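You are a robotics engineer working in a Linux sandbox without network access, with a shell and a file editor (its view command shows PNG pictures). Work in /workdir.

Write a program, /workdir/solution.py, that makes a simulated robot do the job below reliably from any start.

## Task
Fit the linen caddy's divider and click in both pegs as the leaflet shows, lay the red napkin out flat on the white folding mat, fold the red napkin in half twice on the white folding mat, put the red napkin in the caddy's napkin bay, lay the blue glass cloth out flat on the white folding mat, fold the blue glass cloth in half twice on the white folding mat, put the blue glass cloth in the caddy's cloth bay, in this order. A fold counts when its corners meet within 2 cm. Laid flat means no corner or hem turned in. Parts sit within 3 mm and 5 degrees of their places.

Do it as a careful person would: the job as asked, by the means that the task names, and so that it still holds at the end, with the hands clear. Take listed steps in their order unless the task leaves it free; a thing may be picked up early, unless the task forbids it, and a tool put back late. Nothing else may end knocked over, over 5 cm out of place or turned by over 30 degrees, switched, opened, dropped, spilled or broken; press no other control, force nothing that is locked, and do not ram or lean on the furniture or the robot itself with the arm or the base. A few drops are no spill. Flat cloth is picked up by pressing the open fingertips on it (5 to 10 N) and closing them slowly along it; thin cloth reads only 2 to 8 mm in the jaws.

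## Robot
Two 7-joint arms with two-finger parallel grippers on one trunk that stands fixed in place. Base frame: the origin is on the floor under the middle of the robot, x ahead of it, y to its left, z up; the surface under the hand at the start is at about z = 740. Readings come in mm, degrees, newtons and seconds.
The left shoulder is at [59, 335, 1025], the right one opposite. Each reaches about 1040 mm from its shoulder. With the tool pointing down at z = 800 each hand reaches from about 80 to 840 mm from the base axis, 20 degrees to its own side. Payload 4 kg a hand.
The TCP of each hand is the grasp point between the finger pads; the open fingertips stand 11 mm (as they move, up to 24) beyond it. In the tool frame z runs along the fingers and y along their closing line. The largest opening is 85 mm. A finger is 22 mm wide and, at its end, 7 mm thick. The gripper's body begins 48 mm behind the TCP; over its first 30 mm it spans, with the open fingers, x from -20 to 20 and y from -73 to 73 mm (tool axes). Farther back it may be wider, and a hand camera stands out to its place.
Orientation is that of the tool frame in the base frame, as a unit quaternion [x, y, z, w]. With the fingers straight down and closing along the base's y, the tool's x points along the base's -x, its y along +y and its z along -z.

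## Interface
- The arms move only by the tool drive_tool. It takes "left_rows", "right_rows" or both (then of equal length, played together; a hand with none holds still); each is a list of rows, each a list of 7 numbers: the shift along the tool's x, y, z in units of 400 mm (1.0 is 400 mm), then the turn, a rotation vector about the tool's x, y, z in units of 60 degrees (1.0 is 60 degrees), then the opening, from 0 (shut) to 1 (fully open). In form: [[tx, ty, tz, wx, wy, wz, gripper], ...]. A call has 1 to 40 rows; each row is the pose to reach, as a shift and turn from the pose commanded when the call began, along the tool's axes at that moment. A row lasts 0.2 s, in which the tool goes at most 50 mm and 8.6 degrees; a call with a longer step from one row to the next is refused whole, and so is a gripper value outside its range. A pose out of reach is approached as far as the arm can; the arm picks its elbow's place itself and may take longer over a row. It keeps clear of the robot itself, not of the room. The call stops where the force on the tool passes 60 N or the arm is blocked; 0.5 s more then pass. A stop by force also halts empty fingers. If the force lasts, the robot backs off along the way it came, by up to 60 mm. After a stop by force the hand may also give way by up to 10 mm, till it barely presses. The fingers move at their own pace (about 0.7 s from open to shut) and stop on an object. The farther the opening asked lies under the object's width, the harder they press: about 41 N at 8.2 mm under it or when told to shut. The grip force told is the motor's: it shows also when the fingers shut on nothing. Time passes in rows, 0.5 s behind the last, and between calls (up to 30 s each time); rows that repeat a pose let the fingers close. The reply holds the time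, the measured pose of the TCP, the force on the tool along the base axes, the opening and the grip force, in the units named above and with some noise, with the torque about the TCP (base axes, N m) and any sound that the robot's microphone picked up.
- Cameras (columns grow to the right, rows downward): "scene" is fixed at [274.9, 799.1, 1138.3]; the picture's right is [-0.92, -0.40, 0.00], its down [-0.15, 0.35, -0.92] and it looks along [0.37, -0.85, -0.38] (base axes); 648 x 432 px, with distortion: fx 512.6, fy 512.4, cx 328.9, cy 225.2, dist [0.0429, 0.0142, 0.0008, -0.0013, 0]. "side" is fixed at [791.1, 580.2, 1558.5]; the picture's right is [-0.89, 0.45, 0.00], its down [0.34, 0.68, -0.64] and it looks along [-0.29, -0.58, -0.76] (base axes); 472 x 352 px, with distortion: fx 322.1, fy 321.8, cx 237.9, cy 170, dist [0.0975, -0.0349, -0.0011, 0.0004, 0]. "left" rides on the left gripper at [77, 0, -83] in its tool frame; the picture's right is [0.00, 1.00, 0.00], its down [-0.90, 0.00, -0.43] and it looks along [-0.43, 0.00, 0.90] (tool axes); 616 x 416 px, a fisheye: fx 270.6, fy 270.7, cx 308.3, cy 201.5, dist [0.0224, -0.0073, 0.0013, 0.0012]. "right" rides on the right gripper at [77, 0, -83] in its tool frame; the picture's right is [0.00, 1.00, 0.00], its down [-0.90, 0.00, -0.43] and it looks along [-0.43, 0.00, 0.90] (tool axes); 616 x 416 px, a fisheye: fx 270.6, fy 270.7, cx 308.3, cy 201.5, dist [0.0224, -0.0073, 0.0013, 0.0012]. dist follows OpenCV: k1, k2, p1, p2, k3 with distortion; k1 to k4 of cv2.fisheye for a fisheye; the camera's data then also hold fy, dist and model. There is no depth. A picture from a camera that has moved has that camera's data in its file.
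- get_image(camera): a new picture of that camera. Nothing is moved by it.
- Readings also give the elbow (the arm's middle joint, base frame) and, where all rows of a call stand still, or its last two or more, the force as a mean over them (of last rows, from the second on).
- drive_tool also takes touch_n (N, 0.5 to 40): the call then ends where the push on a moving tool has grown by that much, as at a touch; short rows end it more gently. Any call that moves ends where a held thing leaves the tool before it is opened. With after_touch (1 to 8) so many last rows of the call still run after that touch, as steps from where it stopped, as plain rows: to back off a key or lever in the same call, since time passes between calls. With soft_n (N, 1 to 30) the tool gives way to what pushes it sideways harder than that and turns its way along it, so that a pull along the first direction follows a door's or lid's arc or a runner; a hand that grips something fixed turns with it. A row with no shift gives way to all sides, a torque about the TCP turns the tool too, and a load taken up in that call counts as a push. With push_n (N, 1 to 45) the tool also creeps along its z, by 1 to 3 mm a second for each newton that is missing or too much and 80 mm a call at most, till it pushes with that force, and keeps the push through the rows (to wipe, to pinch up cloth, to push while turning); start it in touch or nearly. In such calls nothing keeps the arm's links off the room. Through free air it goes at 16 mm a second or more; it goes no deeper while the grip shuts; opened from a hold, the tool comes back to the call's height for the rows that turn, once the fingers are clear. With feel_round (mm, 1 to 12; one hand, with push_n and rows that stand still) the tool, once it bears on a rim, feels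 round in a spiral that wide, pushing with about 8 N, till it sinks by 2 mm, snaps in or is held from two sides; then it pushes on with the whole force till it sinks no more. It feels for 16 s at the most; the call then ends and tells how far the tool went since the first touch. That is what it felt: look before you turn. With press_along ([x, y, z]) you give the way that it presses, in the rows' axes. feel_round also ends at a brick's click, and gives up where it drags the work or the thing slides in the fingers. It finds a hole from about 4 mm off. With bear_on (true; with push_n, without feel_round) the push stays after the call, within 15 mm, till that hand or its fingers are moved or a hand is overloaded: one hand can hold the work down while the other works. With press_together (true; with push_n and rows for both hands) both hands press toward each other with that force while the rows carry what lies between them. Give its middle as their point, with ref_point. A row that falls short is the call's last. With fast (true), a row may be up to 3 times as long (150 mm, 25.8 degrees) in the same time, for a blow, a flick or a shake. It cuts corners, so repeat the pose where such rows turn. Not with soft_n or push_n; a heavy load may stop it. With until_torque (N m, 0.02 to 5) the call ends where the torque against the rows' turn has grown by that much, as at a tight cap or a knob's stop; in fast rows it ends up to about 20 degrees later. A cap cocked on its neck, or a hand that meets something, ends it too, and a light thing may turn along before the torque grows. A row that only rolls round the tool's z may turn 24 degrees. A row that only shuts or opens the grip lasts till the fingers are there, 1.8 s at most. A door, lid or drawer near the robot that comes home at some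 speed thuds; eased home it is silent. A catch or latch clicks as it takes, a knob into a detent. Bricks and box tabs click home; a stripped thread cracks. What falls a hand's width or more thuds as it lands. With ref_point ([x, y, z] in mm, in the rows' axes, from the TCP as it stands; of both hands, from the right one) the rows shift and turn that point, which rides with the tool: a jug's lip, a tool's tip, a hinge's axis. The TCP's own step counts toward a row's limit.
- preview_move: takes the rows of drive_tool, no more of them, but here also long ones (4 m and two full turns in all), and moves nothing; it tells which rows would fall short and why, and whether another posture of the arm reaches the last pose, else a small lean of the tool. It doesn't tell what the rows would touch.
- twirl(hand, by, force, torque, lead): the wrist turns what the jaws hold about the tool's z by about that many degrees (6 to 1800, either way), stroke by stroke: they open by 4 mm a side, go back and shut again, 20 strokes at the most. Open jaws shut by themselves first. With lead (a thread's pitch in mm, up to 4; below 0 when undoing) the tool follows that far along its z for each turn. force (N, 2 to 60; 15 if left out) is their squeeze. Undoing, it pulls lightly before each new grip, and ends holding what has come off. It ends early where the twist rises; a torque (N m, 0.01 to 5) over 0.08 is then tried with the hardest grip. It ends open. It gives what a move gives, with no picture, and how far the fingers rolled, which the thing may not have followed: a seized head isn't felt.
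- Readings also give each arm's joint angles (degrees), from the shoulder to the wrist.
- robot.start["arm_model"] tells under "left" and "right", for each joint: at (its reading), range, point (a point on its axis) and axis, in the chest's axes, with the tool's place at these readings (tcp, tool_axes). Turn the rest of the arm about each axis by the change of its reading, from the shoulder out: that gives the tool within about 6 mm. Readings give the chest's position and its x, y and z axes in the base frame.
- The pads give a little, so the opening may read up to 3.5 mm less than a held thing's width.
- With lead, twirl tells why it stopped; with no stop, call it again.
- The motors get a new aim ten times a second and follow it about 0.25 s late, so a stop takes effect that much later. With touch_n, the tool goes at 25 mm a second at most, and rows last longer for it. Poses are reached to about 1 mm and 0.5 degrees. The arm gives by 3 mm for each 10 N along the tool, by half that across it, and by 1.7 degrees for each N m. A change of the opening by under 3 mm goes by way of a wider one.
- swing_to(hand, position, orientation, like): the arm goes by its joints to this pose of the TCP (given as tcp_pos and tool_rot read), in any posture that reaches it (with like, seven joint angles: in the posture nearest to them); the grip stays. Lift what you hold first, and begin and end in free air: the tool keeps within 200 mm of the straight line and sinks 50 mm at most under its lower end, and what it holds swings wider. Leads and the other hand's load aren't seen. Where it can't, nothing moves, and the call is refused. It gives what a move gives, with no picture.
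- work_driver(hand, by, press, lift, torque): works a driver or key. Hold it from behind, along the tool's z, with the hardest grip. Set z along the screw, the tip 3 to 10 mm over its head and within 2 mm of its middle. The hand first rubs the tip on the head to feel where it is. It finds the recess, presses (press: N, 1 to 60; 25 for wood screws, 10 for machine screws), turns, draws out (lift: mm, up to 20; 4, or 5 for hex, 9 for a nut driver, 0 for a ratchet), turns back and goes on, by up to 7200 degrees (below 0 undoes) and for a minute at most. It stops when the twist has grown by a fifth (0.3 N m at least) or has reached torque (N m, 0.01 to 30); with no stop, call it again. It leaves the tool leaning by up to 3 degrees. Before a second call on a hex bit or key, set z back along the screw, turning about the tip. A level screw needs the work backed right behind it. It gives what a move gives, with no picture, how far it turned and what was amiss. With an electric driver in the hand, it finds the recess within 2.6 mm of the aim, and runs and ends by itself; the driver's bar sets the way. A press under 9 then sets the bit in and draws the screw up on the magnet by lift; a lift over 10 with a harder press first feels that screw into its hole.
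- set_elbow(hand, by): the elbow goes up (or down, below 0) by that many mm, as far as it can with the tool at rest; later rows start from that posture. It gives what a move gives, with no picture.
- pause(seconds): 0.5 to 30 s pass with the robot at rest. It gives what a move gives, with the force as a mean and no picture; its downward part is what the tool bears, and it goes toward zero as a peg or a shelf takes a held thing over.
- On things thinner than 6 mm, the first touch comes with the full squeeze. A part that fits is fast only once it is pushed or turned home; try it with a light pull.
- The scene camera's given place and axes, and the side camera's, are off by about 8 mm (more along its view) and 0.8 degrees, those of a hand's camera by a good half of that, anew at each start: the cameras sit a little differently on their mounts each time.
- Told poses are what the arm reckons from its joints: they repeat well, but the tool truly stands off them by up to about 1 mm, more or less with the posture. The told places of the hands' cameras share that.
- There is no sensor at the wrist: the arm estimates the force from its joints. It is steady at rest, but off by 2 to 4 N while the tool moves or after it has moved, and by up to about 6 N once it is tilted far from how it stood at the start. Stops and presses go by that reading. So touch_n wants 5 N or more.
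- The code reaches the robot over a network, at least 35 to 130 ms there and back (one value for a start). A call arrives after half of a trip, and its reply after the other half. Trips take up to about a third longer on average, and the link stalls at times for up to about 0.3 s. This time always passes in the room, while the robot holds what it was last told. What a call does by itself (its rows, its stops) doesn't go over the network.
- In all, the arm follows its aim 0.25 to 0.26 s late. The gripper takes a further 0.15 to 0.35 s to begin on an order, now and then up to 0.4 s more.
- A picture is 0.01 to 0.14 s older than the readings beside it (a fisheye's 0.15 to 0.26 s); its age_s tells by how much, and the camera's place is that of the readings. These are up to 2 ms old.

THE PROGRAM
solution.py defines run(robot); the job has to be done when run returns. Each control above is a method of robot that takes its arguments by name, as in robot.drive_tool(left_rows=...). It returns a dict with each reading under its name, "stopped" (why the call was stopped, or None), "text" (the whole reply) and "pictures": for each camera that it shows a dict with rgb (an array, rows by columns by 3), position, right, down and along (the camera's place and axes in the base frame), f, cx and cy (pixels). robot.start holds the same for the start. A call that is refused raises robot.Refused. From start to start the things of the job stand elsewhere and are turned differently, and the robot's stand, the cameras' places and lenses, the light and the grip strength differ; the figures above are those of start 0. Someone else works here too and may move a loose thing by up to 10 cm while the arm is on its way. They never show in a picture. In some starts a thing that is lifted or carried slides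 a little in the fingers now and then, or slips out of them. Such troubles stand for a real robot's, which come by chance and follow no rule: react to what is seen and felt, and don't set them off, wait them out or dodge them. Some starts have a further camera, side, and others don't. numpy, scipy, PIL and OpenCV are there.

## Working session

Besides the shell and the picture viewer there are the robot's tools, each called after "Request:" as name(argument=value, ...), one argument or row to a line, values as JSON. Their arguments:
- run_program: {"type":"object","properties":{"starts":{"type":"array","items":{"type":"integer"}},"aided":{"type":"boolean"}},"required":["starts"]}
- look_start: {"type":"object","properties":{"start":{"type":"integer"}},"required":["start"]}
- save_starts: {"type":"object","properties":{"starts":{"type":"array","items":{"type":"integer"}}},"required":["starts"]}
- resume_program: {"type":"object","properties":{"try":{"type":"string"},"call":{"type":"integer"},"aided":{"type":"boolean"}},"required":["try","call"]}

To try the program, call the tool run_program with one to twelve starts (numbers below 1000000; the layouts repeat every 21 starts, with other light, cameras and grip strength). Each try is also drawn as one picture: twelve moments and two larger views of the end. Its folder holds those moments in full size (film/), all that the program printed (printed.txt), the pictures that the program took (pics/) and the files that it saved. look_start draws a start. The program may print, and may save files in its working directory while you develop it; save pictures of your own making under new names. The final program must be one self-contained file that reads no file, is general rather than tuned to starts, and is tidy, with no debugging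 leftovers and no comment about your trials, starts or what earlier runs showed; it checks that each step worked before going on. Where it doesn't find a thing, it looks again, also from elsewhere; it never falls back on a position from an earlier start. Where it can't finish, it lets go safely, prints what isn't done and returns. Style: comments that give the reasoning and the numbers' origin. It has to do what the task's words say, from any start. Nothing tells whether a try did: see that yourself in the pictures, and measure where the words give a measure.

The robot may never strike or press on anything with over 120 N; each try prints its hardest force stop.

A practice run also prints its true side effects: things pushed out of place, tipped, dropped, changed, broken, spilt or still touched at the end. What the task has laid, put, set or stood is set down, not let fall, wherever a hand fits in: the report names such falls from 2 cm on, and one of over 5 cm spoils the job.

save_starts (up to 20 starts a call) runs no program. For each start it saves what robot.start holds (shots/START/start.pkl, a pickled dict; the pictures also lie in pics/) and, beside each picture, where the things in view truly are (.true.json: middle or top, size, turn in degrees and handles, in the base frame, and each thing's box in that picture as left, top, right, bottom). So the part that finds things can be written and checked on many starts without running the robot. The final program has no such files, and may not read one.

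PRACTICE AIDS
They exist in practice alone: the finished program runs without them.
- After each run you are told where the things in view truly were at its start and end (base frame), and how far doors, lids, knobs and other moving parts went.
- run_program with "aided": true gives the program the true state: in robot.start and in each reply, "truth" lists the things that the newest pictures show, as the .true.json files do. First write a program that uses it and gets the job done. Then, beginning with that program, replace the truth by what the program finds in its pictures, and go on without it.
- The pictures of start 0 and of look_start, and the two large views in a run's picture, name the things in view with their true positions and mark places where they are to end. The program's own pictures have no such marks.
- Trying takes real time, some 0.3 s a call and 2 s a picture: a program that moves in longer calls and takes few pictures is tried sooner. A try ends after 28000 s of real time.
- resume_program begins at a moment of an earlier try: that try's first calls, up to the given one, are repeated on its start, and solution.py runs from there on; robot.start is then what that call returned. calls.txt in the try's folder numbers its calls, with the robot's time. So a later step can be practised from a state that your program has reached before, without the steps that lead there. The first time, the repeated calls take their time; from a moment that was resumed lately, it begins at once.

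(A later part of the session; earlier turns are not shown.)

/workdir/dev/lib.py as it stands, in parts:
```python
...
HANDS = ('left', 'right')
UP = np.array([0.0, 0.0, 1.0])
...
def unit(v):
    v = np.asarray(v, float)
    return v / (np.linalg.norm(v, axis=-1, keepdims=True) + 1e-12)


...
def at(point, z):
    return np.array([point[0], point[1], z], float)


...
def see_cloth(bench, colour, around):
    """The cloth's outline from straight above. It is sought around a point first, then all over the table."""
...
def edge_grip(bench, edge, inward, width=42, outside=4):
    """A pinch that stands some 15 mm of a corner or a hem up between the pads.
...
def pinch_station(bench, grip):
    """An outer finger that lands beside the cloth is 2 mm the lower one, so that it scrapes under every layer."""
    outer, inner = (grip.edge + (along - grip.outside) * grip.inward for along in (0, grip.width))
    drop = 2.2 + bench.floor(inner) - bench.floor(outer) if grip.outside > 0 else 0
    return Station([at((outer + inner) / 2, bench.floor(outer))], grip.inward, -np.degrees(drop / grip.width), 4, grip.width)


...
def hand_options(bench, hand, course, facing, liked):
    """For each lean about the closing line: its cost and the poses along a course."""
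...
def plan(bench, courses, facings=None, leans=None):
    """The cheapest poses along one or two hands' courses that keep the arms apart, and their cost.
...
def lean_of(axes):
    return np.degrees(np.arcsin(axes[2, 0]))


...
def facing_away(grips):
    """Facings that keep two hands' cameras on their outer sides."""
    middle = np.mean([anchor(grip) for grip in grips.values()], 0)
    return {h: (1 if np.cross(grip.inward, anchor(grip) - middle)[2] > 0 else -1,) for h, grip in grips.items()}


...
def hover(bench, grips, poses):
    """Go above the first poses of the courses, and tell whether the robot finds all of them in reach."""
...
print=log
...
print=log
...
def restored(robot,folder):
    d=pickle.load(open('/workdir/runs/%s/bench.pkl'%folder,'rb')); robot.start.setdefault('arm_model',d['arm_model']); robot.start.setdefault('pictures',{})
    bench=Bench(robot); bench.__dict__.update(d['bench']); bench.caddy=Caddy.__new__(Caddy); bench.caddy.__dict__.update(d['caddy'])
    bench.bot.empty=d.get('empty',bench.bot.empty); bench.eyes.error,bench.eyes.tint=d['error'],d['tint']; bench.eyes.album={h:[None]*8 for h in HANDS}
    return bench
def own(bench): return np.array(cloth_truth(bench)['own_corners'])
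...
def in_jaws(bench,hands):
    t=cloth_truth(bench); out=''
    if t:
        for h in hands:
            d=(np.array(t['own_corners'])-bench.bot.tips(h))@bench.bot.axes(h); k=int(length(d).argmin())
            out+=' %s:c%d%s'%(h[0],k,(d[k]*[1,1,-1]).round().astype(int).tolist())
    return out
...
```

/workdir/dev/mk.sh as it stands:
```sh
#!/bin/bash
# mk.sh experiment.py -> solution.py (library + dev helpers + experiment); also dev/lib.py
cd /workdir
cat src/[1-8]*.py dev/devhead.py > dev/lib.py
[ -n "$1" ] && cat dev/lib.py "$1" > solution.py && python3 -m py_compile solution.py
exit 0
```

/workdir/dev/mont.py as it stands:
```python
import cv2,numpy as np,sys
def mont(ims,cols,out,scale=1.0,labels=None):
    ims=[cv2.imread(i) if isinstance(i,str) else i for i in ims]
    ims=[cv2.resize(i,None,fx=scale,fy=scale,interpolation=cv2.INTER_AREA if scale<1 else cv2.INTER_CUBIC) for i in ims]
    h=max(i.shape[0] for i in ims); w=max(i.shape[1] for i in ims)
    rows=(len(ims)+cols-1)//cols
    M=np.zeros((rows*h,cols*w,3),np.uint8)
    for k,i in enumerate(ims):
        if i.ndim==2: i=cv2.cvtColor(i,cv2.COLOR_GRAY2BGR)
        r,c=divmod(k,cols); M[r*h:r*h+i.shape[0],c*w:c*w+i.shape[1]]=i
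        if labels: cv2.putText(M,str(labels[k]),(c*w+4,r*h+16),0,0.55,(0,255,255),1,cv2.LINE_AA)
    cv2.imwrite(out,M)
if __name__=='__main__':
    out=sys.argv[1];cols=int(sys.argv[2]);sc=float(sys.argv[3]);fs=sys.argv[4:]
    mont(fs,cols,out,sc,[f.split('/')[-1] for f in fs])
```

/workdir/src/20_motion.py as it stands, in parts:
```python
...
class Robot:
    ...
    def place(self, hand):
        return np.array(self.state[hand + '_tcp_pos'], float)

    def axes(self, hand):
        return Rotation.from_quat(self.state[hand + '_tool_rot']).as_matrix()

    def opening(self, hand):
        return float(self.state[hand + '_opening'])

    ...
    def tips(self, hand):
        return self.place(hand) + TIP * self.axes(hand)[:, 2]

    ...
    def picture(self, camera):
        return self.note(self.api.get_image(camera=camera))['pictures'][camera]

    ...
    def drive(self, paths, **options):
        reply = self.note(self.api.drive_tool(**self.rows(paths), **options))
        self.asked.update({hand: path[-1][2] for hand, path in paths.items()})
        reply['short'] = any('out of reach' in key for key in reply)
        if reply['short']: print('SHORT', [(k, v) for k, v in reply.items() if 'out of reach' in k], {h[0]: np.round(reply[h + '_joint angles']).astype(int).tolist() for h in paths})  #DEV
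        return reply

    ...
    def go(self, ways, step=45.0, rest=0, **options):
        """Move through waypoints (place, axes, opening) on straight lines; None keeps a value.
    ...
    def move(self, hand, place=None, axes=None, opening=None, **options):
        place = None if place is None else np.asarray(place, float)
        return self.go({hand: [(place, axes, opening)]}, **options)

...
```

View /workdir/view/a.png

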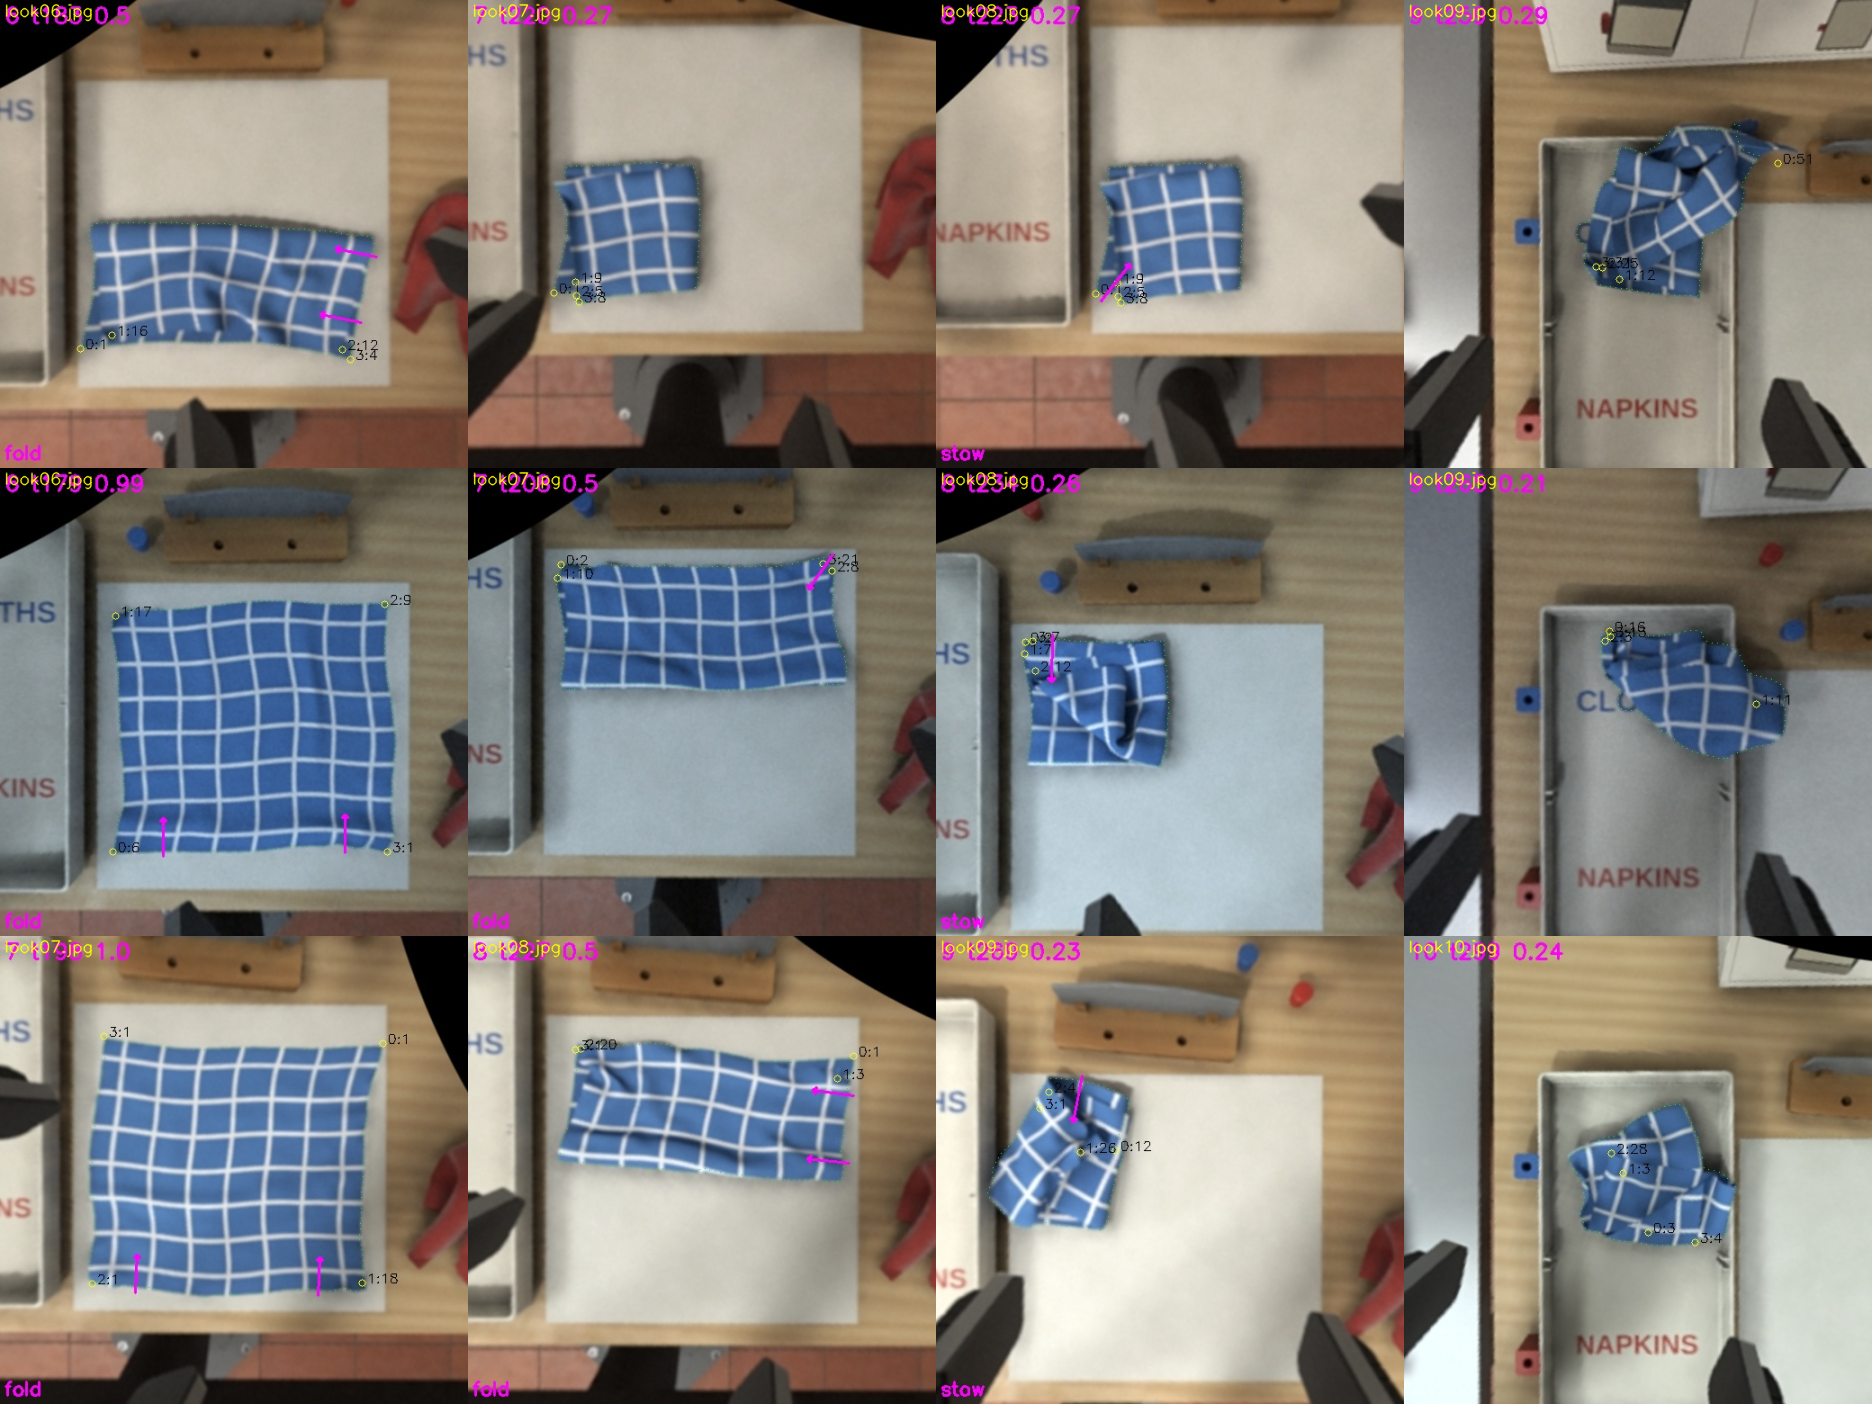

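```bash
cd /workdir; grep -n "19[0-9]\.[0-9]" runs/035_start496/calls.txt | cut -c1-120; ls dev/*.py | tr '\n' ' '; cat > dev/e31.py <<'E'
def run(robot):
    bench=restored(robot,'035_start496'); bench.colour='blue'; bot=bench.bot; bot.picture('scene')
    C=own(bench); mid=C.mean(0); print(C-bench.mat)
    def rel(k,g,tag):
        h=hand; d=own(bench)[k]-g.edge; t=bot.tips(h)-g.edge
        print('   %s corner s %.0f lat %.0f z %.0f | outer finger s %.0f z %.1f open %.1f'%(tag,d@g.inward,d@np.cross(UP,g.inward),own(bench)[k][2]-742,t@g.inward-bot.opening(h)/2,bot.tips(h)[2]-742,bot.opening(h)))
    for k,hand,a,r,width in ((0,'right',10,26,40),(3,'left',18,22,50),(2,'left',7,20,30)):
        C=own(bench); inward=unit(at(mid-C[k],0)); g=edge_grip(bench,at(C[k],742),inward,width,4); grips={hand:g}
        cost,poses=plan(bench,{hand:[pinch_station(bench,g)]}); hover(bench,grips,poses); print('corner',k,hand,a,r,width,'lean',lean_of(bot.axes(hand)))
        p,ax,_=poses[hand][0]
        bot.go({hand:[(p+z*UP,ax,width) for z in (16,5)]},step=30,rest=1)
        n=int(a/3.3); sh=np.r_[0,0,0,np.arange(1,n+1)/n,1]
        bot.drive({hand:[(bot.place(hand)+(0.5*a*s+0.3*(i%2))*inward,ax,width-a*s) for i,s in enumerate(sh)]},push_n=6); rel(k,g,'pushed')
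        base=bot.place(hand)
        for f0,f1 in ((0,20),(20,40),(40,60)):
            bot.drive({hand:[(base+(r*(1-np.cos(f))+2*f)*inward+r*np.sin(f)*UP,ax,width-a) for f in np.radians(np.linspace(f0,f1,4)[1:])]}); rel(k,g,'arc%d'%f1)
        bot.move(hand,bot.place(hand)+12*inward-6*UP,step=4); rel(k,g,'in')
        bot.move(hand,opening=0,rest=3); rel(k,g,'shut'); bot.picture(hand)
        bot.move(hand,opening=30,rest=1); bot.move(hand,bot.place(hand)+40*UP); rel(k,g,'left')
E
dev/mk.sh dev/e31.py
```

```text
83:83 192.2 s drive_tool
84:84 197.8 s drive_tool
85:85 197.9 s get_image
dev/base.py dev/cal.py dev/col.py dev/crop.py dev/crops.py dev/devhead.py dev/e1.py dev/e10.py dev/e11.py dev/e12.py dev/e13.py dev/e14.py dev/e15.py dev/e16.py dev/e17.py dev/e18.py dev/e19.py dev/e2.py dev/e20.py dev/e21.py dev/e22.py dev/e23.py dev/e24.py dev/e25.py dev/e26.py dev/e27.py dev/e28.py dev/e29.py dev/e3.py dev/e30.py dev/e4.py dev/e5.py dev/e6.py dev/e7.py dev/e8.py dev/e9.py dev/fake.py dev/fing.py dev/k0.py dev/lib.py dev/looks.py dev/mont.py dev/ov.py dev/prim.py dev/prim2.py dev/prim3.py dev/rows.py dev/t1.py dev/t2.py dev/t3.py dev/t4.py dev/t5.py dev/t6.py dev/t7.py dev/tf.py dev/tf2.py dev/truths.py 
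```

Request:
resume_program(
  try="035_start496",
  call=85,
  aided=true,
)

```text
start 496: the program ran to its end; ended at 253 s after 38 calls; force stops 0; side effects: none; picture: runs/036_start496/film.png
truly, at the start (base frame, mm): caddy divider middle [687.0, -114.0, 779.0], turned -94.0 degrees; red marker peg middle [701.0, -278.0, 754.0], turned -161.0 degrees; blue marker peg middle [740.0, -220.0, 754.0], turned 172.0 degrees; red napkin middle [398.0, -428.0, 759.0], its own corners [[420.0, -440.0, 741.0], [322.0, -348.0, 741.0], [317.0, -392.0, 741.0], [392.0, -477.0, 741.0]], 25% lying open; white folding mat top [447.0, -135.0, 742.0], turned 90.0 degrees; caddy's napkin bay top [389.0, 153.0, 744.0], turned 90.0 degrees; blue glass cloth middle [541.0, -562.0, 762.0], its own corners [[471.0, -561.0, 743.0], [510.0, -624.0, 741.0], [592.0, -614.0, 741.0], [527.0, -540.0, 741.0]], 23% lying open; caddy's cloth bay top [585.0, 153.0, 744.0], turned 90.0 degrees; linen caddy middle [487.0, 165.0, 760.0], turned 0.0 degrees; parts holder middle [670.0, -113.0, 754.0], turned -94.0 degrees
truly, at the end (base frame, mm): caddy divider middle [687.0, -114.0, 779.0], turned -94.0 degrees; red marker peg middle [701.0, -278.0, 754.0], turned -161.0 degrees; blue marker peg middle [740.0, -220.0, 754.0], turned 172.0 degrees; red napkin middle [398.0, -428.0, 759.0], its own corners [[420.0, -440.0, 741.0], [322.0, -349.0, 741.0], [317.0, -392.0, 741.0], [392.0, -477.0, 741.0]], 26% lying open; white folding mat top [447.0, -135.0, 742.0], turned 90.0 degrees; caddy's napkin bay top [390.0, 154.0, 744.0], turned 90.0 degrees; blue glass cloth middle [436.0, -135.0, 744.0], its own corners [[568.0, -299.0, 754.0], [307.0, -282.0,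 760.0], [307.0, 20.0, 743.0], [576.0, -1.0, 743.0]], 99% lying open; caddy's cloth bay top [586.0, 155.0, 744.0], turned 90.0 degrees; linen caddy middle [488.0, 167.0, 760.0], turned 0.0 degrees; parts holder middle [670.0, -113.0, 754.0], turned -94.0 degrees
truly, parts that move: brown mailer right inner wall turns from 90 (shut) to 0 (open) degrees: 0 at the start, 0 to 0 on the way, 0 at the end; brown mailer right wall top turns from 90 (shut) to 0 (open) degrees: 0 at the start, 0 to 0 on the way, 0 at the end; brown mailer right outer wall turns from 90 (shut) to 0 (open) degrees: -0 at the start, -0 to -0 on the way, -0 at the end; brown mailer right back ear turns from 90 (shut) to 0 (open) degrees: 0 at the start, 0 to 0 on the way, 0 at the end; brown mailer right lid wing turns from 90 (shut) to 0 (open) degrees: 0 at the start, 0 to 0 on the way, 0 at the end; brown mailer right front ear turns from 90 (shut) to 0 (open) degrees: -0 at the start, -0 to -0 on the way, -0 at the end
```

```bash
cd /workdir; cat runs/036*/log.txt
```

```text
[[ 126.3 -170.2    1. ]
 [-139.7 -147.2   18. ]
 [-140.7  152.8    1. ]
 [ 134.3  139.8    1. ]]
   q hover {'l': [8, 22, 47, 103, -24, 54, 29], 'r': [3, 43, 0, 91, -3, 48, 38]}
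corner 0 right 10 26 40 lean -0.31360009021837704
   pushed corner s 2 lat -0 z 1 | outer finger s 1 z 0.7 open 30.8
   arc20 corner s 9 lat 0 z 5 | outer finger s 8 z 5.7 open 30.4
   arc40 corner s 10 lat -0 z 18 | outer finger s 9 z 18.1 open 30.4
   arc60 corner s 18 lat -0 z 22 | outer finger s 17 z 22.5 open 30.4
   in corner s 32 lat -0 z 15 | outer finger s 30 z 16.5 open 30.4
   shut corner s 39 lat -1 z 15 | outer finger s 44 z 16.6 open 0.0
   left corner s 8 lat 0 z 12 | outer finger s 29 z 57.1 open 29.9
   q hover {'l': [43, 56, 22, 66, -23, 63, 25], 'r': [-14, 18, 18, 103, -10, 50, 16]}
corner 3 left 18 22 50 lean -0.08843562337405414
   pushed corner s 15 lat 2 z 1 | outer finger s 14 z 0.8 open 29.7
   arc20 corner s 16 lat 2 z 6 | outer finger s 15 z 6.1 open 34.5
   arc40 corner s 21 lat 2 z 15 | outer finger s 20 z 14.8 open 31.5
   arc60 corner s 27 lat 1 z 21 | outer finger s 26 z 20.1 open 31.5
   in corner s 40 lat 3 z 26 | outer finger s 39 z 14.0 open 31.5
   shut corner s 54 lat -8 z 36 | outer finger s 53 z 13.9 open 1.6
   left corner s 8 lat 1 z 1 | outer finger s 39 z 54.5 open 29.7
   q hover {'l': [62, 33, 6, 117, 11, 28, 72], 'r': [-14, 18, 18, 103, -10, 50, 16]}
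corner 2 left 7 20 30 lean -7.7716160645187715
   pushed corner s 3 lat 1 z 1 | outer finger s 4 z 3.0 open 22.8
   arc20 corner s 5 lat 4 z 4 | outer finger s 6 z 8.8 open 22.8
   arc40 corner s -1 lat 2 z 1 | outer finger s 10 z 15.7 open 22.8
   arc60 corner s -1 lat 2 z 1 | outer finger s 16 z 20.2 open 22.8
   in corner s -1 lat 2 z 1 | outer finger s 28 z 14.3 open 22.8
   shut corner s -1 lat 2 z 1 | outer finger s 39 z 14.3 open 0.0
   left corner s -1 lat 2 z 1 | outer finger s 25 z 54.3 open 29.9
```

```bash
cd /workdir
ls runs/036_start496/pics; python3 dev/mont.py view/a.png 3 1.0 runs/036_start496/pics/*right*.png runs/036_start496/pics/*left*.png
```

```text
110_right.json
110_right.png
111_scene.json
111_scene.png
122_right.json
122_right.png
136_left.json
136_left.png
150_left.json
150_left.png
```

View /workdir/view/a.png

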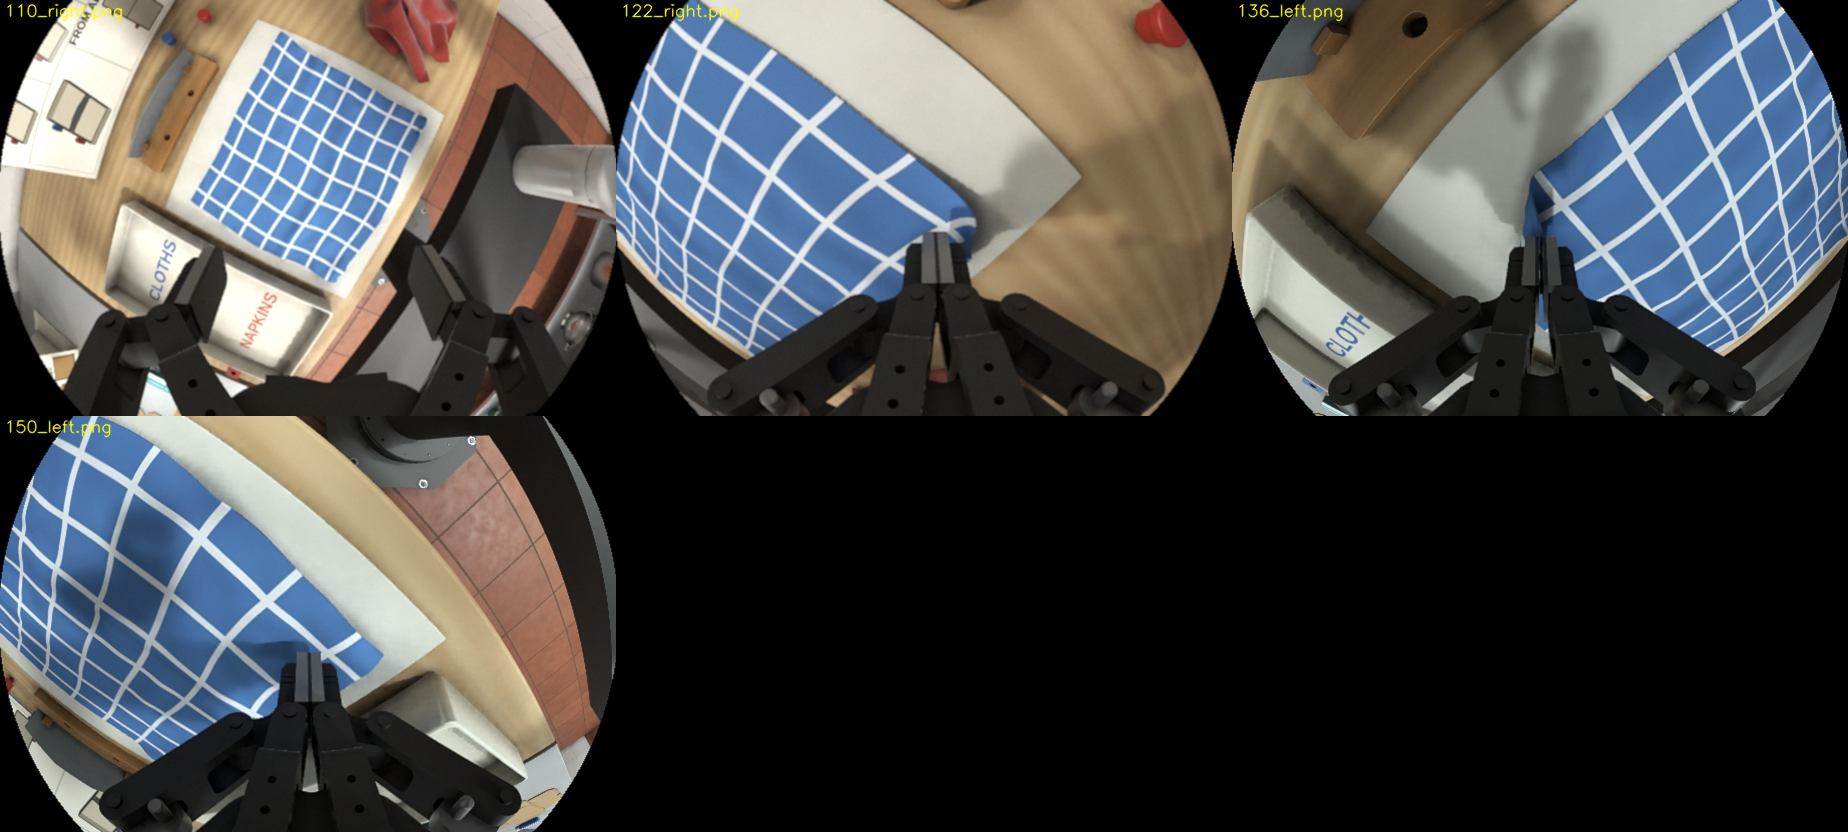

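```bash
cd /workdir; cat > dev/e32.py <<'E'
def run(robot):
    bench=restored(robot,'035_start496'); bench.colour='blue'; bot=bench.bot; bot.picture('scene')
    T={'T1':(54,[(14,0),(20,12),(28,26),(40,38),(50,38),(50,5)]),
       'T2':(32,[(6,0),(8,10),(14,18),(22,22),(28,20),(28,4)]),
       'T3':(50,[(14,0),(18,10),(27,21),(40,14),(48,8)]),
       'T4':(44,[(10,0),(14,12),(22,24),(34,30),(42,26),(42,4)])}
    for names in (('T1','T4'),('T3','T2'),('T4','T1'),('T2','T3')):
        far=names in (('T1','T4'),('T4','T1'))
        C=own(bench); ks=dict(zip(HANDS,(3,0) if far else (2,1))); grips={}
        for h,k in ks.items():
            o=ks[HANDS[h=='left']]; along=unit(at(C[o]-C[k],0)); inward=np.cross(UP,along); inward*=np.sign(inward@(C.mean(0)-C[k]))
            grips[h]=edge_grip(bench,at(C[k],742)+9*along,inward,T[names[h=='right']][0],4)
        poses={}
        for h,g in grips.items():
            st=pinch_station(bench,g); f=facing_away(grips)[h][0]
            poses[h]=list(hand_options(bench,h,[st],f,0)[11][1])
        hover(bench,grips,poses); print(names,'far' if far else 'near',[round(lean_of(bot.axes(h))) for h in HANDS],(C[:,2]-742).round())
        out={h:'' for h in HANDS}
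        def rel():
            for h,g in grips.items():
                d=own(bench)[ks[h]]-g.edge; t=bot.tips(h)-g.edge
                out[h]+=' (%.0f,%.0f|%.0f,%.0f)'%(t@g.inward-bot.opening(h)/2,t[2],d@g.inward,d[2])
        bot.go({h:[(poses[h][0][0]+z*UP,poses[h][0][1],g.width) for z in (16,5)] for h,g in grips.items()},step=30,rest=1)
        paths={h:T[names[h=='right']][1] for h in HANDS}; sh=np.r_[0,0,0,1/3,2/3,1,1]
        bot.drive({h:[(bot.place(h)+(0.5*(paths[h][0][0]+4)*s+0.3*(i%2))*g.inward,bot.axes(h),g.width-(paths[h][0][0]+4)*s) for i,s in enumerate(sh)] for h,g in grips.items()},push_n=6); rel()
        base={h:bot.place(h) for h in HANDS}
        for j in range(1,6):
            bot.go({h:[(base[h]+(paths[h][min(j,len(paths[h])-1)][0]-paths[h][0][0])*g.inward+paths[h][min(j,len(paths[h])-1)][1]*UP,None,None)] for h,g in grips.items()},step=6); rel()
        w={h:bot.asked[h] for h in HANDS}
        bot.drive({h:[(bot.place(h)-(0.45*w[h]*s+0.3*(i%2))*g.inward,bot.axes(h),w[h]*(1-s)) for i,s in enumerate(np.r_[np.linspace(0,1,6)[1:],1])] for h,g in grips.items()}); rel()
        print('  open',[bot.opening(h) for h in HANDS],in_jaws(bench,HANDS))
        bot.go({h:[(bot.place(h)+6*UP,None,None)] for h in HANDS})
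        bot.go({h:[(bot.place(h)-6*g.inward,None,14),(bot.place(h)-45*g.inward,None,14),(bot.place(h)-45*g.inward+40*UP,None,None)] for h,g in grips.items()},step=12); rel()
        for h in HANDS: print('  ',names[h=='right'],out[h])
    see_cloth(bench,'blue',bench.mat)
E
dev/mk.sh dev/e32.py
```

```text
(no output)
```

Request:
resume_program(
  try="035_start496",
  call=85,
  aided=true,
)

```text
start 496: the program ran to its end; ended at 277 s after 51 calls; force stops 0; side effects: none; picture: runs/037_start496/film.png
truly, at the start (base frame, mm): caddy divider middle [687.0, -114.0, 779.0], turned -94.0 degrees; red marker peg middle [701.0, -278.0, 754.0], turned -161.0 degrees; blue marker peg middle [740.0, -220.0, 754.0], turned 172.0 degrees; red napkin middle [398.0, -428.0, 759.0], its own corners [[420.0, -440.0, 741.0], [322.0, -348.0, 741.0], [317.0, -392.0, 741.0], [392.0, -477.0, 741.0]], 25% lying open; white folding mat top [447.0, -135.0, 742.0], turned 90.0 degrees; caddy's napkin bay top [389.0, 153.0, 744.0], turned 90.0 degrees; blue glass cloth middle [541.0, -562.0, 762.0], its own corners [[471.0, -561.0, 743.0], [510.0, -624.0, 741.0], [592.0, -614.0, 741.0], [527.0, -540.0, 741.0]], 23% lying open; caddy's cloth bay top [585.0, 153.0, 744.0], turned 90.0 degrees; linen caddy middle [487.0, 165.0, 760.0], turned 0.0 degrees; parts holder middle [670.0, -113.0, 754.0], turned -94.0 degrees
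truly, at the end (base frame, mm): caddy divider middle [687.0, -114.0, 779.0], turned -94.0 degrees; red marker peg middle [701.0, -278.0, 754.0], turned -161.0 degrees; blue marker peg middle [740.0, -220.0, 754.0], turned 172.0 degrees; red napkin middle [398.0, -428.0, 759.0], its own corners [[420.0, -440.0, 741.0], [322.0, -349.0, 741.0], [317.0, -392.0, 741.0], [392.0, -477.0, 741.0]], 26% lying open; white folding mat top [447.0, -135.0, 742.0], turned 90.0 degrees; caddy's napkin bay top [390.0, 154.0, 744.0], turned 90.0 degrees; blue glass cloth middle [446.0, -135.0, 745.0], its own corners [[562.0, -302.0, 752.0], [332.0, -269.0, 765.0], [328.0, 23.0, 744.0], [590.0, -3.0, 743.0]], 93% lying open; caddy's cloth bay top [586.0, 155.0, 744.0], turned 90.0 degrees; brown mailer right inner wall middle [412.0, 552.0, 741.0], turned to 0.0 degrees (shut 90.0, open 0.0); test strip case middle [514.0, 445.0, 748.0], turned 5.0 degrees; brown mailer right wall top middle [412.0, 589.0, 741.0], turned to 0.0 degrees (shut 90.0, open 0.0); descaler carton middle [389.0, 440.0, 749.0], turned -4.0 degrees; brown mailer right outer wall middle [412.0, 627.0, 741.0], turned to -0.0 degrees (shut 90.0, open 0.0); brown mailer right back ear middle [499.0, 641.0, 741.0], turned to 0.0 degrees (shut 90.0, open 0.0); brown mailer right lid wing middle [587.0, 647.0, 741.0], turned to 0.0 degrees (shut 90.0, open 0.0); brown mailer right front ear middle [325.0, 641.0, 741.0], turned to -0.0 degrees (shut 90.0, open 0.0)
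truly, parts that move: brown mailer right inner wall turns from 90 (shut) to 0 (open) degrees: 0 at the start, 0 to 0 on the way, 0 at the end; brown mailer right wall top turns from 90 (shut) to 0 (open) degrees: 0 at the start, 0 to 0 on the way, 0 at the end; brown mailer right outer wall turns from 90 (shut) to 0 (open) degrees: -0 at the start, -0 to -0 on the way, -0 at the end; brown mailer right back ear turns from 90 (shut) to 0 (open) degrees: 0 at the start, 0 to 0 on the way, 0 at the end; brown mailer right lid wing turns from 90 (shut) to 0 (open) degrees: 0 at the start, 0 to 0 on the way, 0 at the end; brown mailer right front ear turns from 90 (shut) to 0 (open) degrees: -0 at the start, -0 to -0 on the way, -0 at the end
```

```bash
cd /workdir; grep -v "^   q" runs/037*/log.txt
```

```text
('T1', 'T4') far [0, 0] [ 1. 18.  1.  1.]
  open [0.0, 0.0]  l:c3[9, 49, -3] r:c0[5, -25, 8]
   T1  (13,1|1,0) (20,12|1,1) (27,28|1,1) (39,39|1,1) (49,40|1,1) (49,6|1,1) (50,6|1,1) (-2,52|1,1)
   T4  (4,1|6,1) (14,8|20,6) (17,25|19,29) (29,30|31,31) (37,27|40,26) (37,5|33,1) (38,5|13,12) (-14,51|10,11)
('T3', 'T2') near [0, 0] [11. 18.  1.  1.]
  open [0.0, 0.0]  l:c2[10, -39, -6] r:c1[-2, 21, 14]
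   T3  (14,1|14,0) (19,10|21,8) (27,23|27,22) (40,15|39,13) (48,9|44,7) (48,10|44,7) (50,9|11,1) (-2,55|11,1)
   T2  (7,2|8,12) (8,9|14,18) (14,20|16,19) (23,24|10,21) (28,21|9,21) (29,6|9,21) (30,6|9,20) (-23,52|3,19)
('T4', 'T1') far [0, 0] [11. 19.  1.  1.]
  open [1.6, 0.0]  l:c3[-13, 5, 19] r:c0[8, -47, 8]
   T4  (11,1|11,1) (14,10|16,11) (22,25|23,24) (34,31|29,27) (42,27|34,24) (41,4|39,1) (41,5|36,23) (-10,51|-10,1)
   T1  (11,0|14,13) (21,7|28,22) (25,27|5,10) (38,38|5,10) (47,39|5,10) (47,5|3,10) (49,5|2,10) (-3,52|1,10)
('T2', 'T3') near [0, 0] [10. 20.  1.  1.]
  open [0.0, 0.0]  l:c2[8, -27, -4] r:c1[0, 30, 11]
   T2  (7,2|8,2) (9,12|3,1) (14,21|3,1) (23,25|3,1) (28,21|3,1) (28,7|3,1) (29,7|3,1) (-23,53|3,2)
   T3  (17,1|19,17) (16,8|29,15) (30,22|22,21) (41,15|22,21) (50,9|22,21) (50,9|22,21) (52,10|22,21) (-0,56|11,23)
LOOK 1 blue area 0.97 box [314.2 270.6] whole True
  TRUTH  t=277 [[115, -167, 10], [-114, -134, 23], [-118, 157, 2], [143, 131, 1]] open 0.93 top 23 d [232, 292, 263, 300, 400, 371]
```

```bash
cd /workdir; python3 - <<'E'
s=open('dev/e32.py').read()
a=s.index("    T={"); b=s.index("        C=own(bench); ks")
s=s[:a]+'''    T={'A':(56,[(13,0),(19,22),(32,33),(52,37),(60,35),(54,4)]),
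       'B':(56,[(16,0),(22,18),(36,28),(54,30),(64,28),(56,4)]),
       'D':(50,[(12,0),(17,16),(28,25),(44,29),(52,27),(46,4)])}
    for i,names in enumerate((('A','B'),('B','A'),('D','D'),('D','D'))):
        far=i%2==0
'''+s[b:]
s=s.replace("grips[h]=edge_grip(bench,at(C[k],742)+9*along,inward,T[names[h=='right']][0],4)","diag=names[0]=='D'; grips[h]=edge_grip(bench,at(C[k],742)+(0 if diag else 8)*along,unit(inward+along*diag),T[names[h=='right']][0],7)")
s=s.replace("st=pinch_station(bench,g);","st=pinch_station(bench,g); st=st._replace(pitch=st.pitch-1);").replace("[0][0]+4)","[0][0]+7)").replace("np.r_[0,0,0,1/3,2/3,1,1]","np.r_[0,0,0,0,.25,.5,.75,1,1]")
s=s.replace("-45*g.inward","-60*g.inward")
open('dev/e33.py','w').write(s)
E
dev/mk.sh dev/e33.py
```

```text
(no output)
```

Request:
resume_program(
  try="035_start496",
  call=85,
  aided=true,
)

```text
start 496: the program crashed; ended at 208 s after 6 calls; force stops 0; side effects: glass cloth is still touched; picture: runs/038_start496/film.png
truly, at the start (base frame, mm): caddy divider middle [687.0, -114.0, 779.0], turned -94.0 degrees; red marker peg middle [701.0, -278.0, 754.0], turned -161.0 degrees; blue marker peg middle [740.0, -220.0, 754.0], turned 172.0 degrees; red napkin middle [398.0, -428.0, 759.0], its own corners [[420.0, -440.0, 741.0], [322.0, -348.0, 741.0], [317.0, -392.0, 741.0], [392.0, -477.0, 741.0]], 25% lying open; white folding mat top [447.0, -135.0, 742.0], turned 90.0 degrees; caddy's napkin bay top [389.0, 153.0, 744.0], turned 90.0 degrees; blue glass cloth middle [541.0, -562.0, 762.0], its own corners [[471.0, -561.0, 743.0], [510.0, -624.0, 741.0], [592.0, -614.0, 741.0], [527.0, -540.0, 741.0]], 23% lying open; caddy's cloth bay top [585.0, 153.0,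 744.0], turned 90.0 degrees; linen caddy middle [487.0, 165.0, 760.0], turned 0.0 degrees; parts holder middle [670.0, -113.0, 754.0], turned -94.0 degrees
truly, at the end (base frame, mm): caddy divider middle [687.0, -114.0, 779.0], turned -94.0 degrees; red marker peg middle [701.0, -278.0, 754.0], turned -161.0 degrees; blue marker peg middle [740.0, -220.0, 754.0], turned 172.0 degrees; red napkin middle [398.0, -428.0, 759.0], its own corners [[420.0, -440.0, 741.0], [322.0, -349.0, 741.0], [317.0, -392.0, 741.0], [392.0, -477.0, 741.0]], 26% lying open; white folding mat top [447.0, -135.0, 742.0], turned 90.0 degrees; caddy's napkin bay top [390.0, 154.0, 744.0], turned 90.0 degrees; blue glass cloth middle [435.0, -135.0, 744.0], its own corners [[546.0, -302.0, 754.0], [307.0, -282.0, 760.0], [306.0, 18.0, 743.0], [579.0, 5.0, 743.0]], 98% lying open; caddy's cloth bay top [586.0, 155.0, 744.0], turned 90.0 degrees; parts holder middle [670.0, -113.0, 754.0], turned -94.0 degrees; linen caddy middle [488.0, 167.0, 760.0], turned 0.0 degrees; leaflet middle [885.0, -145.0, 873.0], turned -89.0 degrees; test strip case middle [514.0, 445.0, 748.0], turned 5.0 degrees
truly, parts that move: brown mailer right inner wall turns from 90 (shut) to 0 (open) degrees: 0 at the start, 0 to 0 on the way, 0 at the end; brown mailer right wall top turns from 90 (shut) to 0 (open) degrees: 0 at the start, 0 to 0 on the way, 0 at the end; brown mailer right outer wall turns from 90 (shut) to 0 (open) degrees: -0 at the start, -0 to -0 on the way, -0 at the end; brown mailer right back ear turns from 90 (shut) to 0 (open) degrees: 0 at the start, 0 to 0 on the way, 0 at the end; brown mailer right lid wing turns from 90 (shut) to 0 (open) degrees: 0 at the start, 0 to 0 on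 the way, 0 at the end; brown mailer right front ear turns from 90 (shut) to 0 (open) degrees: -0 at the start, -0 to -0 on the way, -0 at the end
Traceback (most recent call last):
  File "solution.py", line 1960, in run
    bot.go({h:[(base[h]+(paths[h][min(j,len(paths[h])-1)][0]-paths[h][0][0])*g.inward+paths[h][min(j,len(paths[h])-1)][1]*UP,None,None)] for h,g in grips.items()},step=6); rel()
    ~~~~~~^^^^^^^^^^^^^^^^^^^^^^^^^^^^^^^^^^^^^^^^^^^^^^^^^^^^^^^^^^^^^^^^^^^^^^^^^^^^^^^^^^^^^^^^^^^^^^^^^^^^^^^^^^^^^^^^^^^^^^^^^^^^^^^^^^^^^^^^^^^^^^^^^^^^^^^^^^^^^^^^
  File "solution.py", line 359, in go
    raise Setback(reply['stopped'])
<run_path>.Setback: stopped in row 4 (right hand): the held thing left the tool; the commanded pose is now the measured one
```

```bash
cd /workdir; grep -v "^   q" runs/038*/log.txt
```

```text
('A', 'B') far [0, 0] [ 1. 18.  1.  1.]
```

```bash
cd /workdir; python3 - <<'E'
s=open('dev/e33.py').read()
s=s.replace("    T={","""    _go=bot.go
    def go(*a,**k):
        for _ in range(4):
            try: return _go(*a,**k)
            except Setback as e: print('   again',str(e)[:60])
    bot.go=go
    T={""",1)
open('dev/e33.py','w').write(s)
E
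dev/mk.sh dev/e33.py
```

```text
(no output)
```

Request:
resume_program(
  try="035_start496",
  call=85,
  aided=true,
)

```text
start 496: the program ran to its end; ended at 284 s after 54 calls; force stops 0; side effects: none; picture: runs/039_start496/film.png
truly, at the start (base frame, mm): caddy divider middle [687.0, -114.0, 779.0], turned -94.0 degrees; red marker peg middle [701.0, -278.0, 754.0], turned -161.0 degrees; blue marker peg middle [740.0, -220.0, 754.0], turned 172.0 degrees; red napkin middle [398.0, -428.0, 759.0], its own corners [[420.0, -440.0, 741.0], [322.0, -348.0, 741.0], [317.0, -392.0, 741.0], [392.0, -477.0, 741.0]], 25% lying open; white folding mat top [447.0, -135.0, 742.0], turned 90.0 degrees; caddy's napkin bay top [389.0, 153.0, 744.0], turned 90.0 degrees; blue glass cloth middle [541.0, -562.0, 762.0], its own corners [[471.0, -561.0, 743.0], [510.0, -624.0, 741.0], [592.0, -614.0, 741.0], [527.0, -540.0, 741.0]], 23% lying open; caddy's cloth bay top [585.0, 153.0, 744.0], turned 90.0 degrees; linen caddy middle [487.0, 165.0, 760.0], turned 0.0 degrees; parts holder middle [670.0, -113.0, 754.0], turned -94.0 degrees
truly, at the end (base frame, mm): caddy divider middle [687.0, -114.0, 779.0], turned -94.0 degrees; red marker peg middle [701.0, -278.0, 754.0], turned -161.0 degrees; blue marker peg middle [740.0, -220.0, 754.0], turned 172.0 degrees; red napkin middle [398.0, -428.0, 759.0], its own corners [[420.0, -440.0, 741.0], [322.0, -349.0, 741.0], [317.0, -392.0, 741.0], [392.0, -477.0, 741.0]], 26% lying open; white folding mat top [447.0, -135.0, 742.0], turned 90.0 degrees; caddy's napkin bay top [390.0, 154.0, 744.0], turned 90.0 degrees; blue glass cloth middle [388.0, -188.0, 747.0], its own corners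 [[478.0, -357.0, 742.0], [303.0, -310.0, 761.0], [266.0, -66.0, 741.0], [524.0, -58.0, 743.0]], 82% lying open; caddy's cloth bay top [586.0, 155.0, 744.0], turned 90.0 degrees; brown mailer right inner wall middle [412.0, 552.0, 741.0], turned to 0.0 degrees (shut 90.0, open 0.0); test strip case middle [514.0, 445.0, 748.0], turned 5.0 degrees; brown mailer right wall top middle [412.0, 589.0, 741.0], turned to 0.0 degrees (shut 90.0, open 0.0); descaler carton middle [389.0, 440.0, 749.0], turned -4.0 degrees; brown mailer right outer wall middle [412.0, 627.0, 741.0], turned to -0.0 degrees (shut 90.0, open 0.0); brown mailer right back ear middle [499.0, 641.0, 741.0], turned to 0.0 degrees (shut 90.0, open 0.0); brown mailer right lid wing middle [587.0, 647.0, 741.0], turned to 0.0 degrees (shut 90.0, open 0.0); brown mailer right front ear middle [325.0, 641.0, 741.0], turned to -0.0 degrees (shut 90.0, open 0.0)
truly, parts that move: brown mailer right inner wall turns from 90 (shut) to 0 (open) degrees: 0 at the start, 0 to 0 on the way, 0 at the end; brown mailer right wall top turns from 90 (shut) to 0 (open) degrees: 0 at the start, 0 to 0 on the way, 0 at the end; brown mailer right outer wall turns from 90 (shut) to 0 (open) degrees: -0 at the start, -0 to -0 on the way, -0 at the end; brown mailer right back ear turns from 90 (shut) to 0 (open) degrees: 0 at the start, 0 to 0 on the way, 0 at the end; brown mailer right lid wing turns from 90 (shut) to 0 (open) degrees: 0 at the start, 0 to 0 on the way, 0 at the end; brown mailer right front ear turns from 90 (shut) to 0 (open) degrees: -0 at the start, -0 to -0 on the way, -0 at the end
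```

```bash
cd /workdir; grep -v "^   q" runs/039*/log.txt
```

```text
('A', 'B') far [0, 0] [ 1. 18.  1.  1.]
   again stopped in row 4 (right hand): the held thing left the tool;
  open [0.0, 0.5]  l:c3[8, 52, 0] r:c0[5, -48, 0]
   A  (13,1|12,0) (19,23|4,1) (32,34|4,1) (52,38|4,1) (59,37|4,1) (54,4|4,1) (56,4|4,1) (-12,50|4,1)
   B  (10,0|14,1) (17,19|18,16) (31,29|28,25) (49,30|7,1) (59,29|7,1) (51,4|7,1) (52,4|4,1) (-15,51|6,1)
('B', 'A') near [0, 0] [ 1. 18.  1.  1.]
   again stopped in row 4 (right hand): the held thing left the tool;
  open [0.0, 0.0]  l:c2[6, -54, -2] r:c1[-10, 33, 14]
   B  (15,1|18,2) (21,19|24,17) (36,30|39,25) (54,32|50,28) (62,29|4,1) (56,6|4,1) (57,6|4,1) (-10,52|4,1)
   A  (17,-0|42,7) (24,22|29,19) (37,32|28,19) (57,36|28,19) (64,35|28,19) (58,4|28,19) (60,5|28,19) (-7,50|8,22)
('D', 'D') far [0, 0] [ 1. 22.  1.  1.]
   again stopped in row 3 (right hand): the held thing left the tool;
  open [2.1, 0.0]  l:c3[5, 0, 21] r:c0[-6, 4, -2]
   D  (12,2|11,0) (16,19|16,17) (28,28|29,25) (43,31|44,29) (51,29|52,27) (46,7|51,28) (47,7|45,28) (-19,53|5,1)
   D  (6,1|7,1) (13,17|13,16) (23,26|23,25) (38,30|41,29) (48,28|53,26) (40,8|48,8) (42,5|46,3) (-25,51|18,18)
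('D', 'D') near [0, 0] [18. 23.  1.  1.]
  open [2.3, 0.0]  l:c2[4, 0, -2] r:c1[6, 23, 11]
   D  (12,1|12,0) (18,15|19,13) (29,27|30,24) (45,30|46,28) (53,29|54,28) (46,5|46,3) (47,5|48,3) (-20,51|5,3)
   D  (13,1|35,7) (17,14|30,11) (29,26|26,16) (45,30|26,16) (53,28|26,16) (47,5|26,16) (48,5|26,16) (-19,51|-41,52)
LOOK 1 blue area 0.85 box [316.1 252. ] whole True
  TRUTH  t=284 [[31, -222, 0], [-143, -175, 19], [-180, 68, -1], [77, 76, 1]] open 0.82 top 31 d [182, 247, 258, 302, 360, 335]
```

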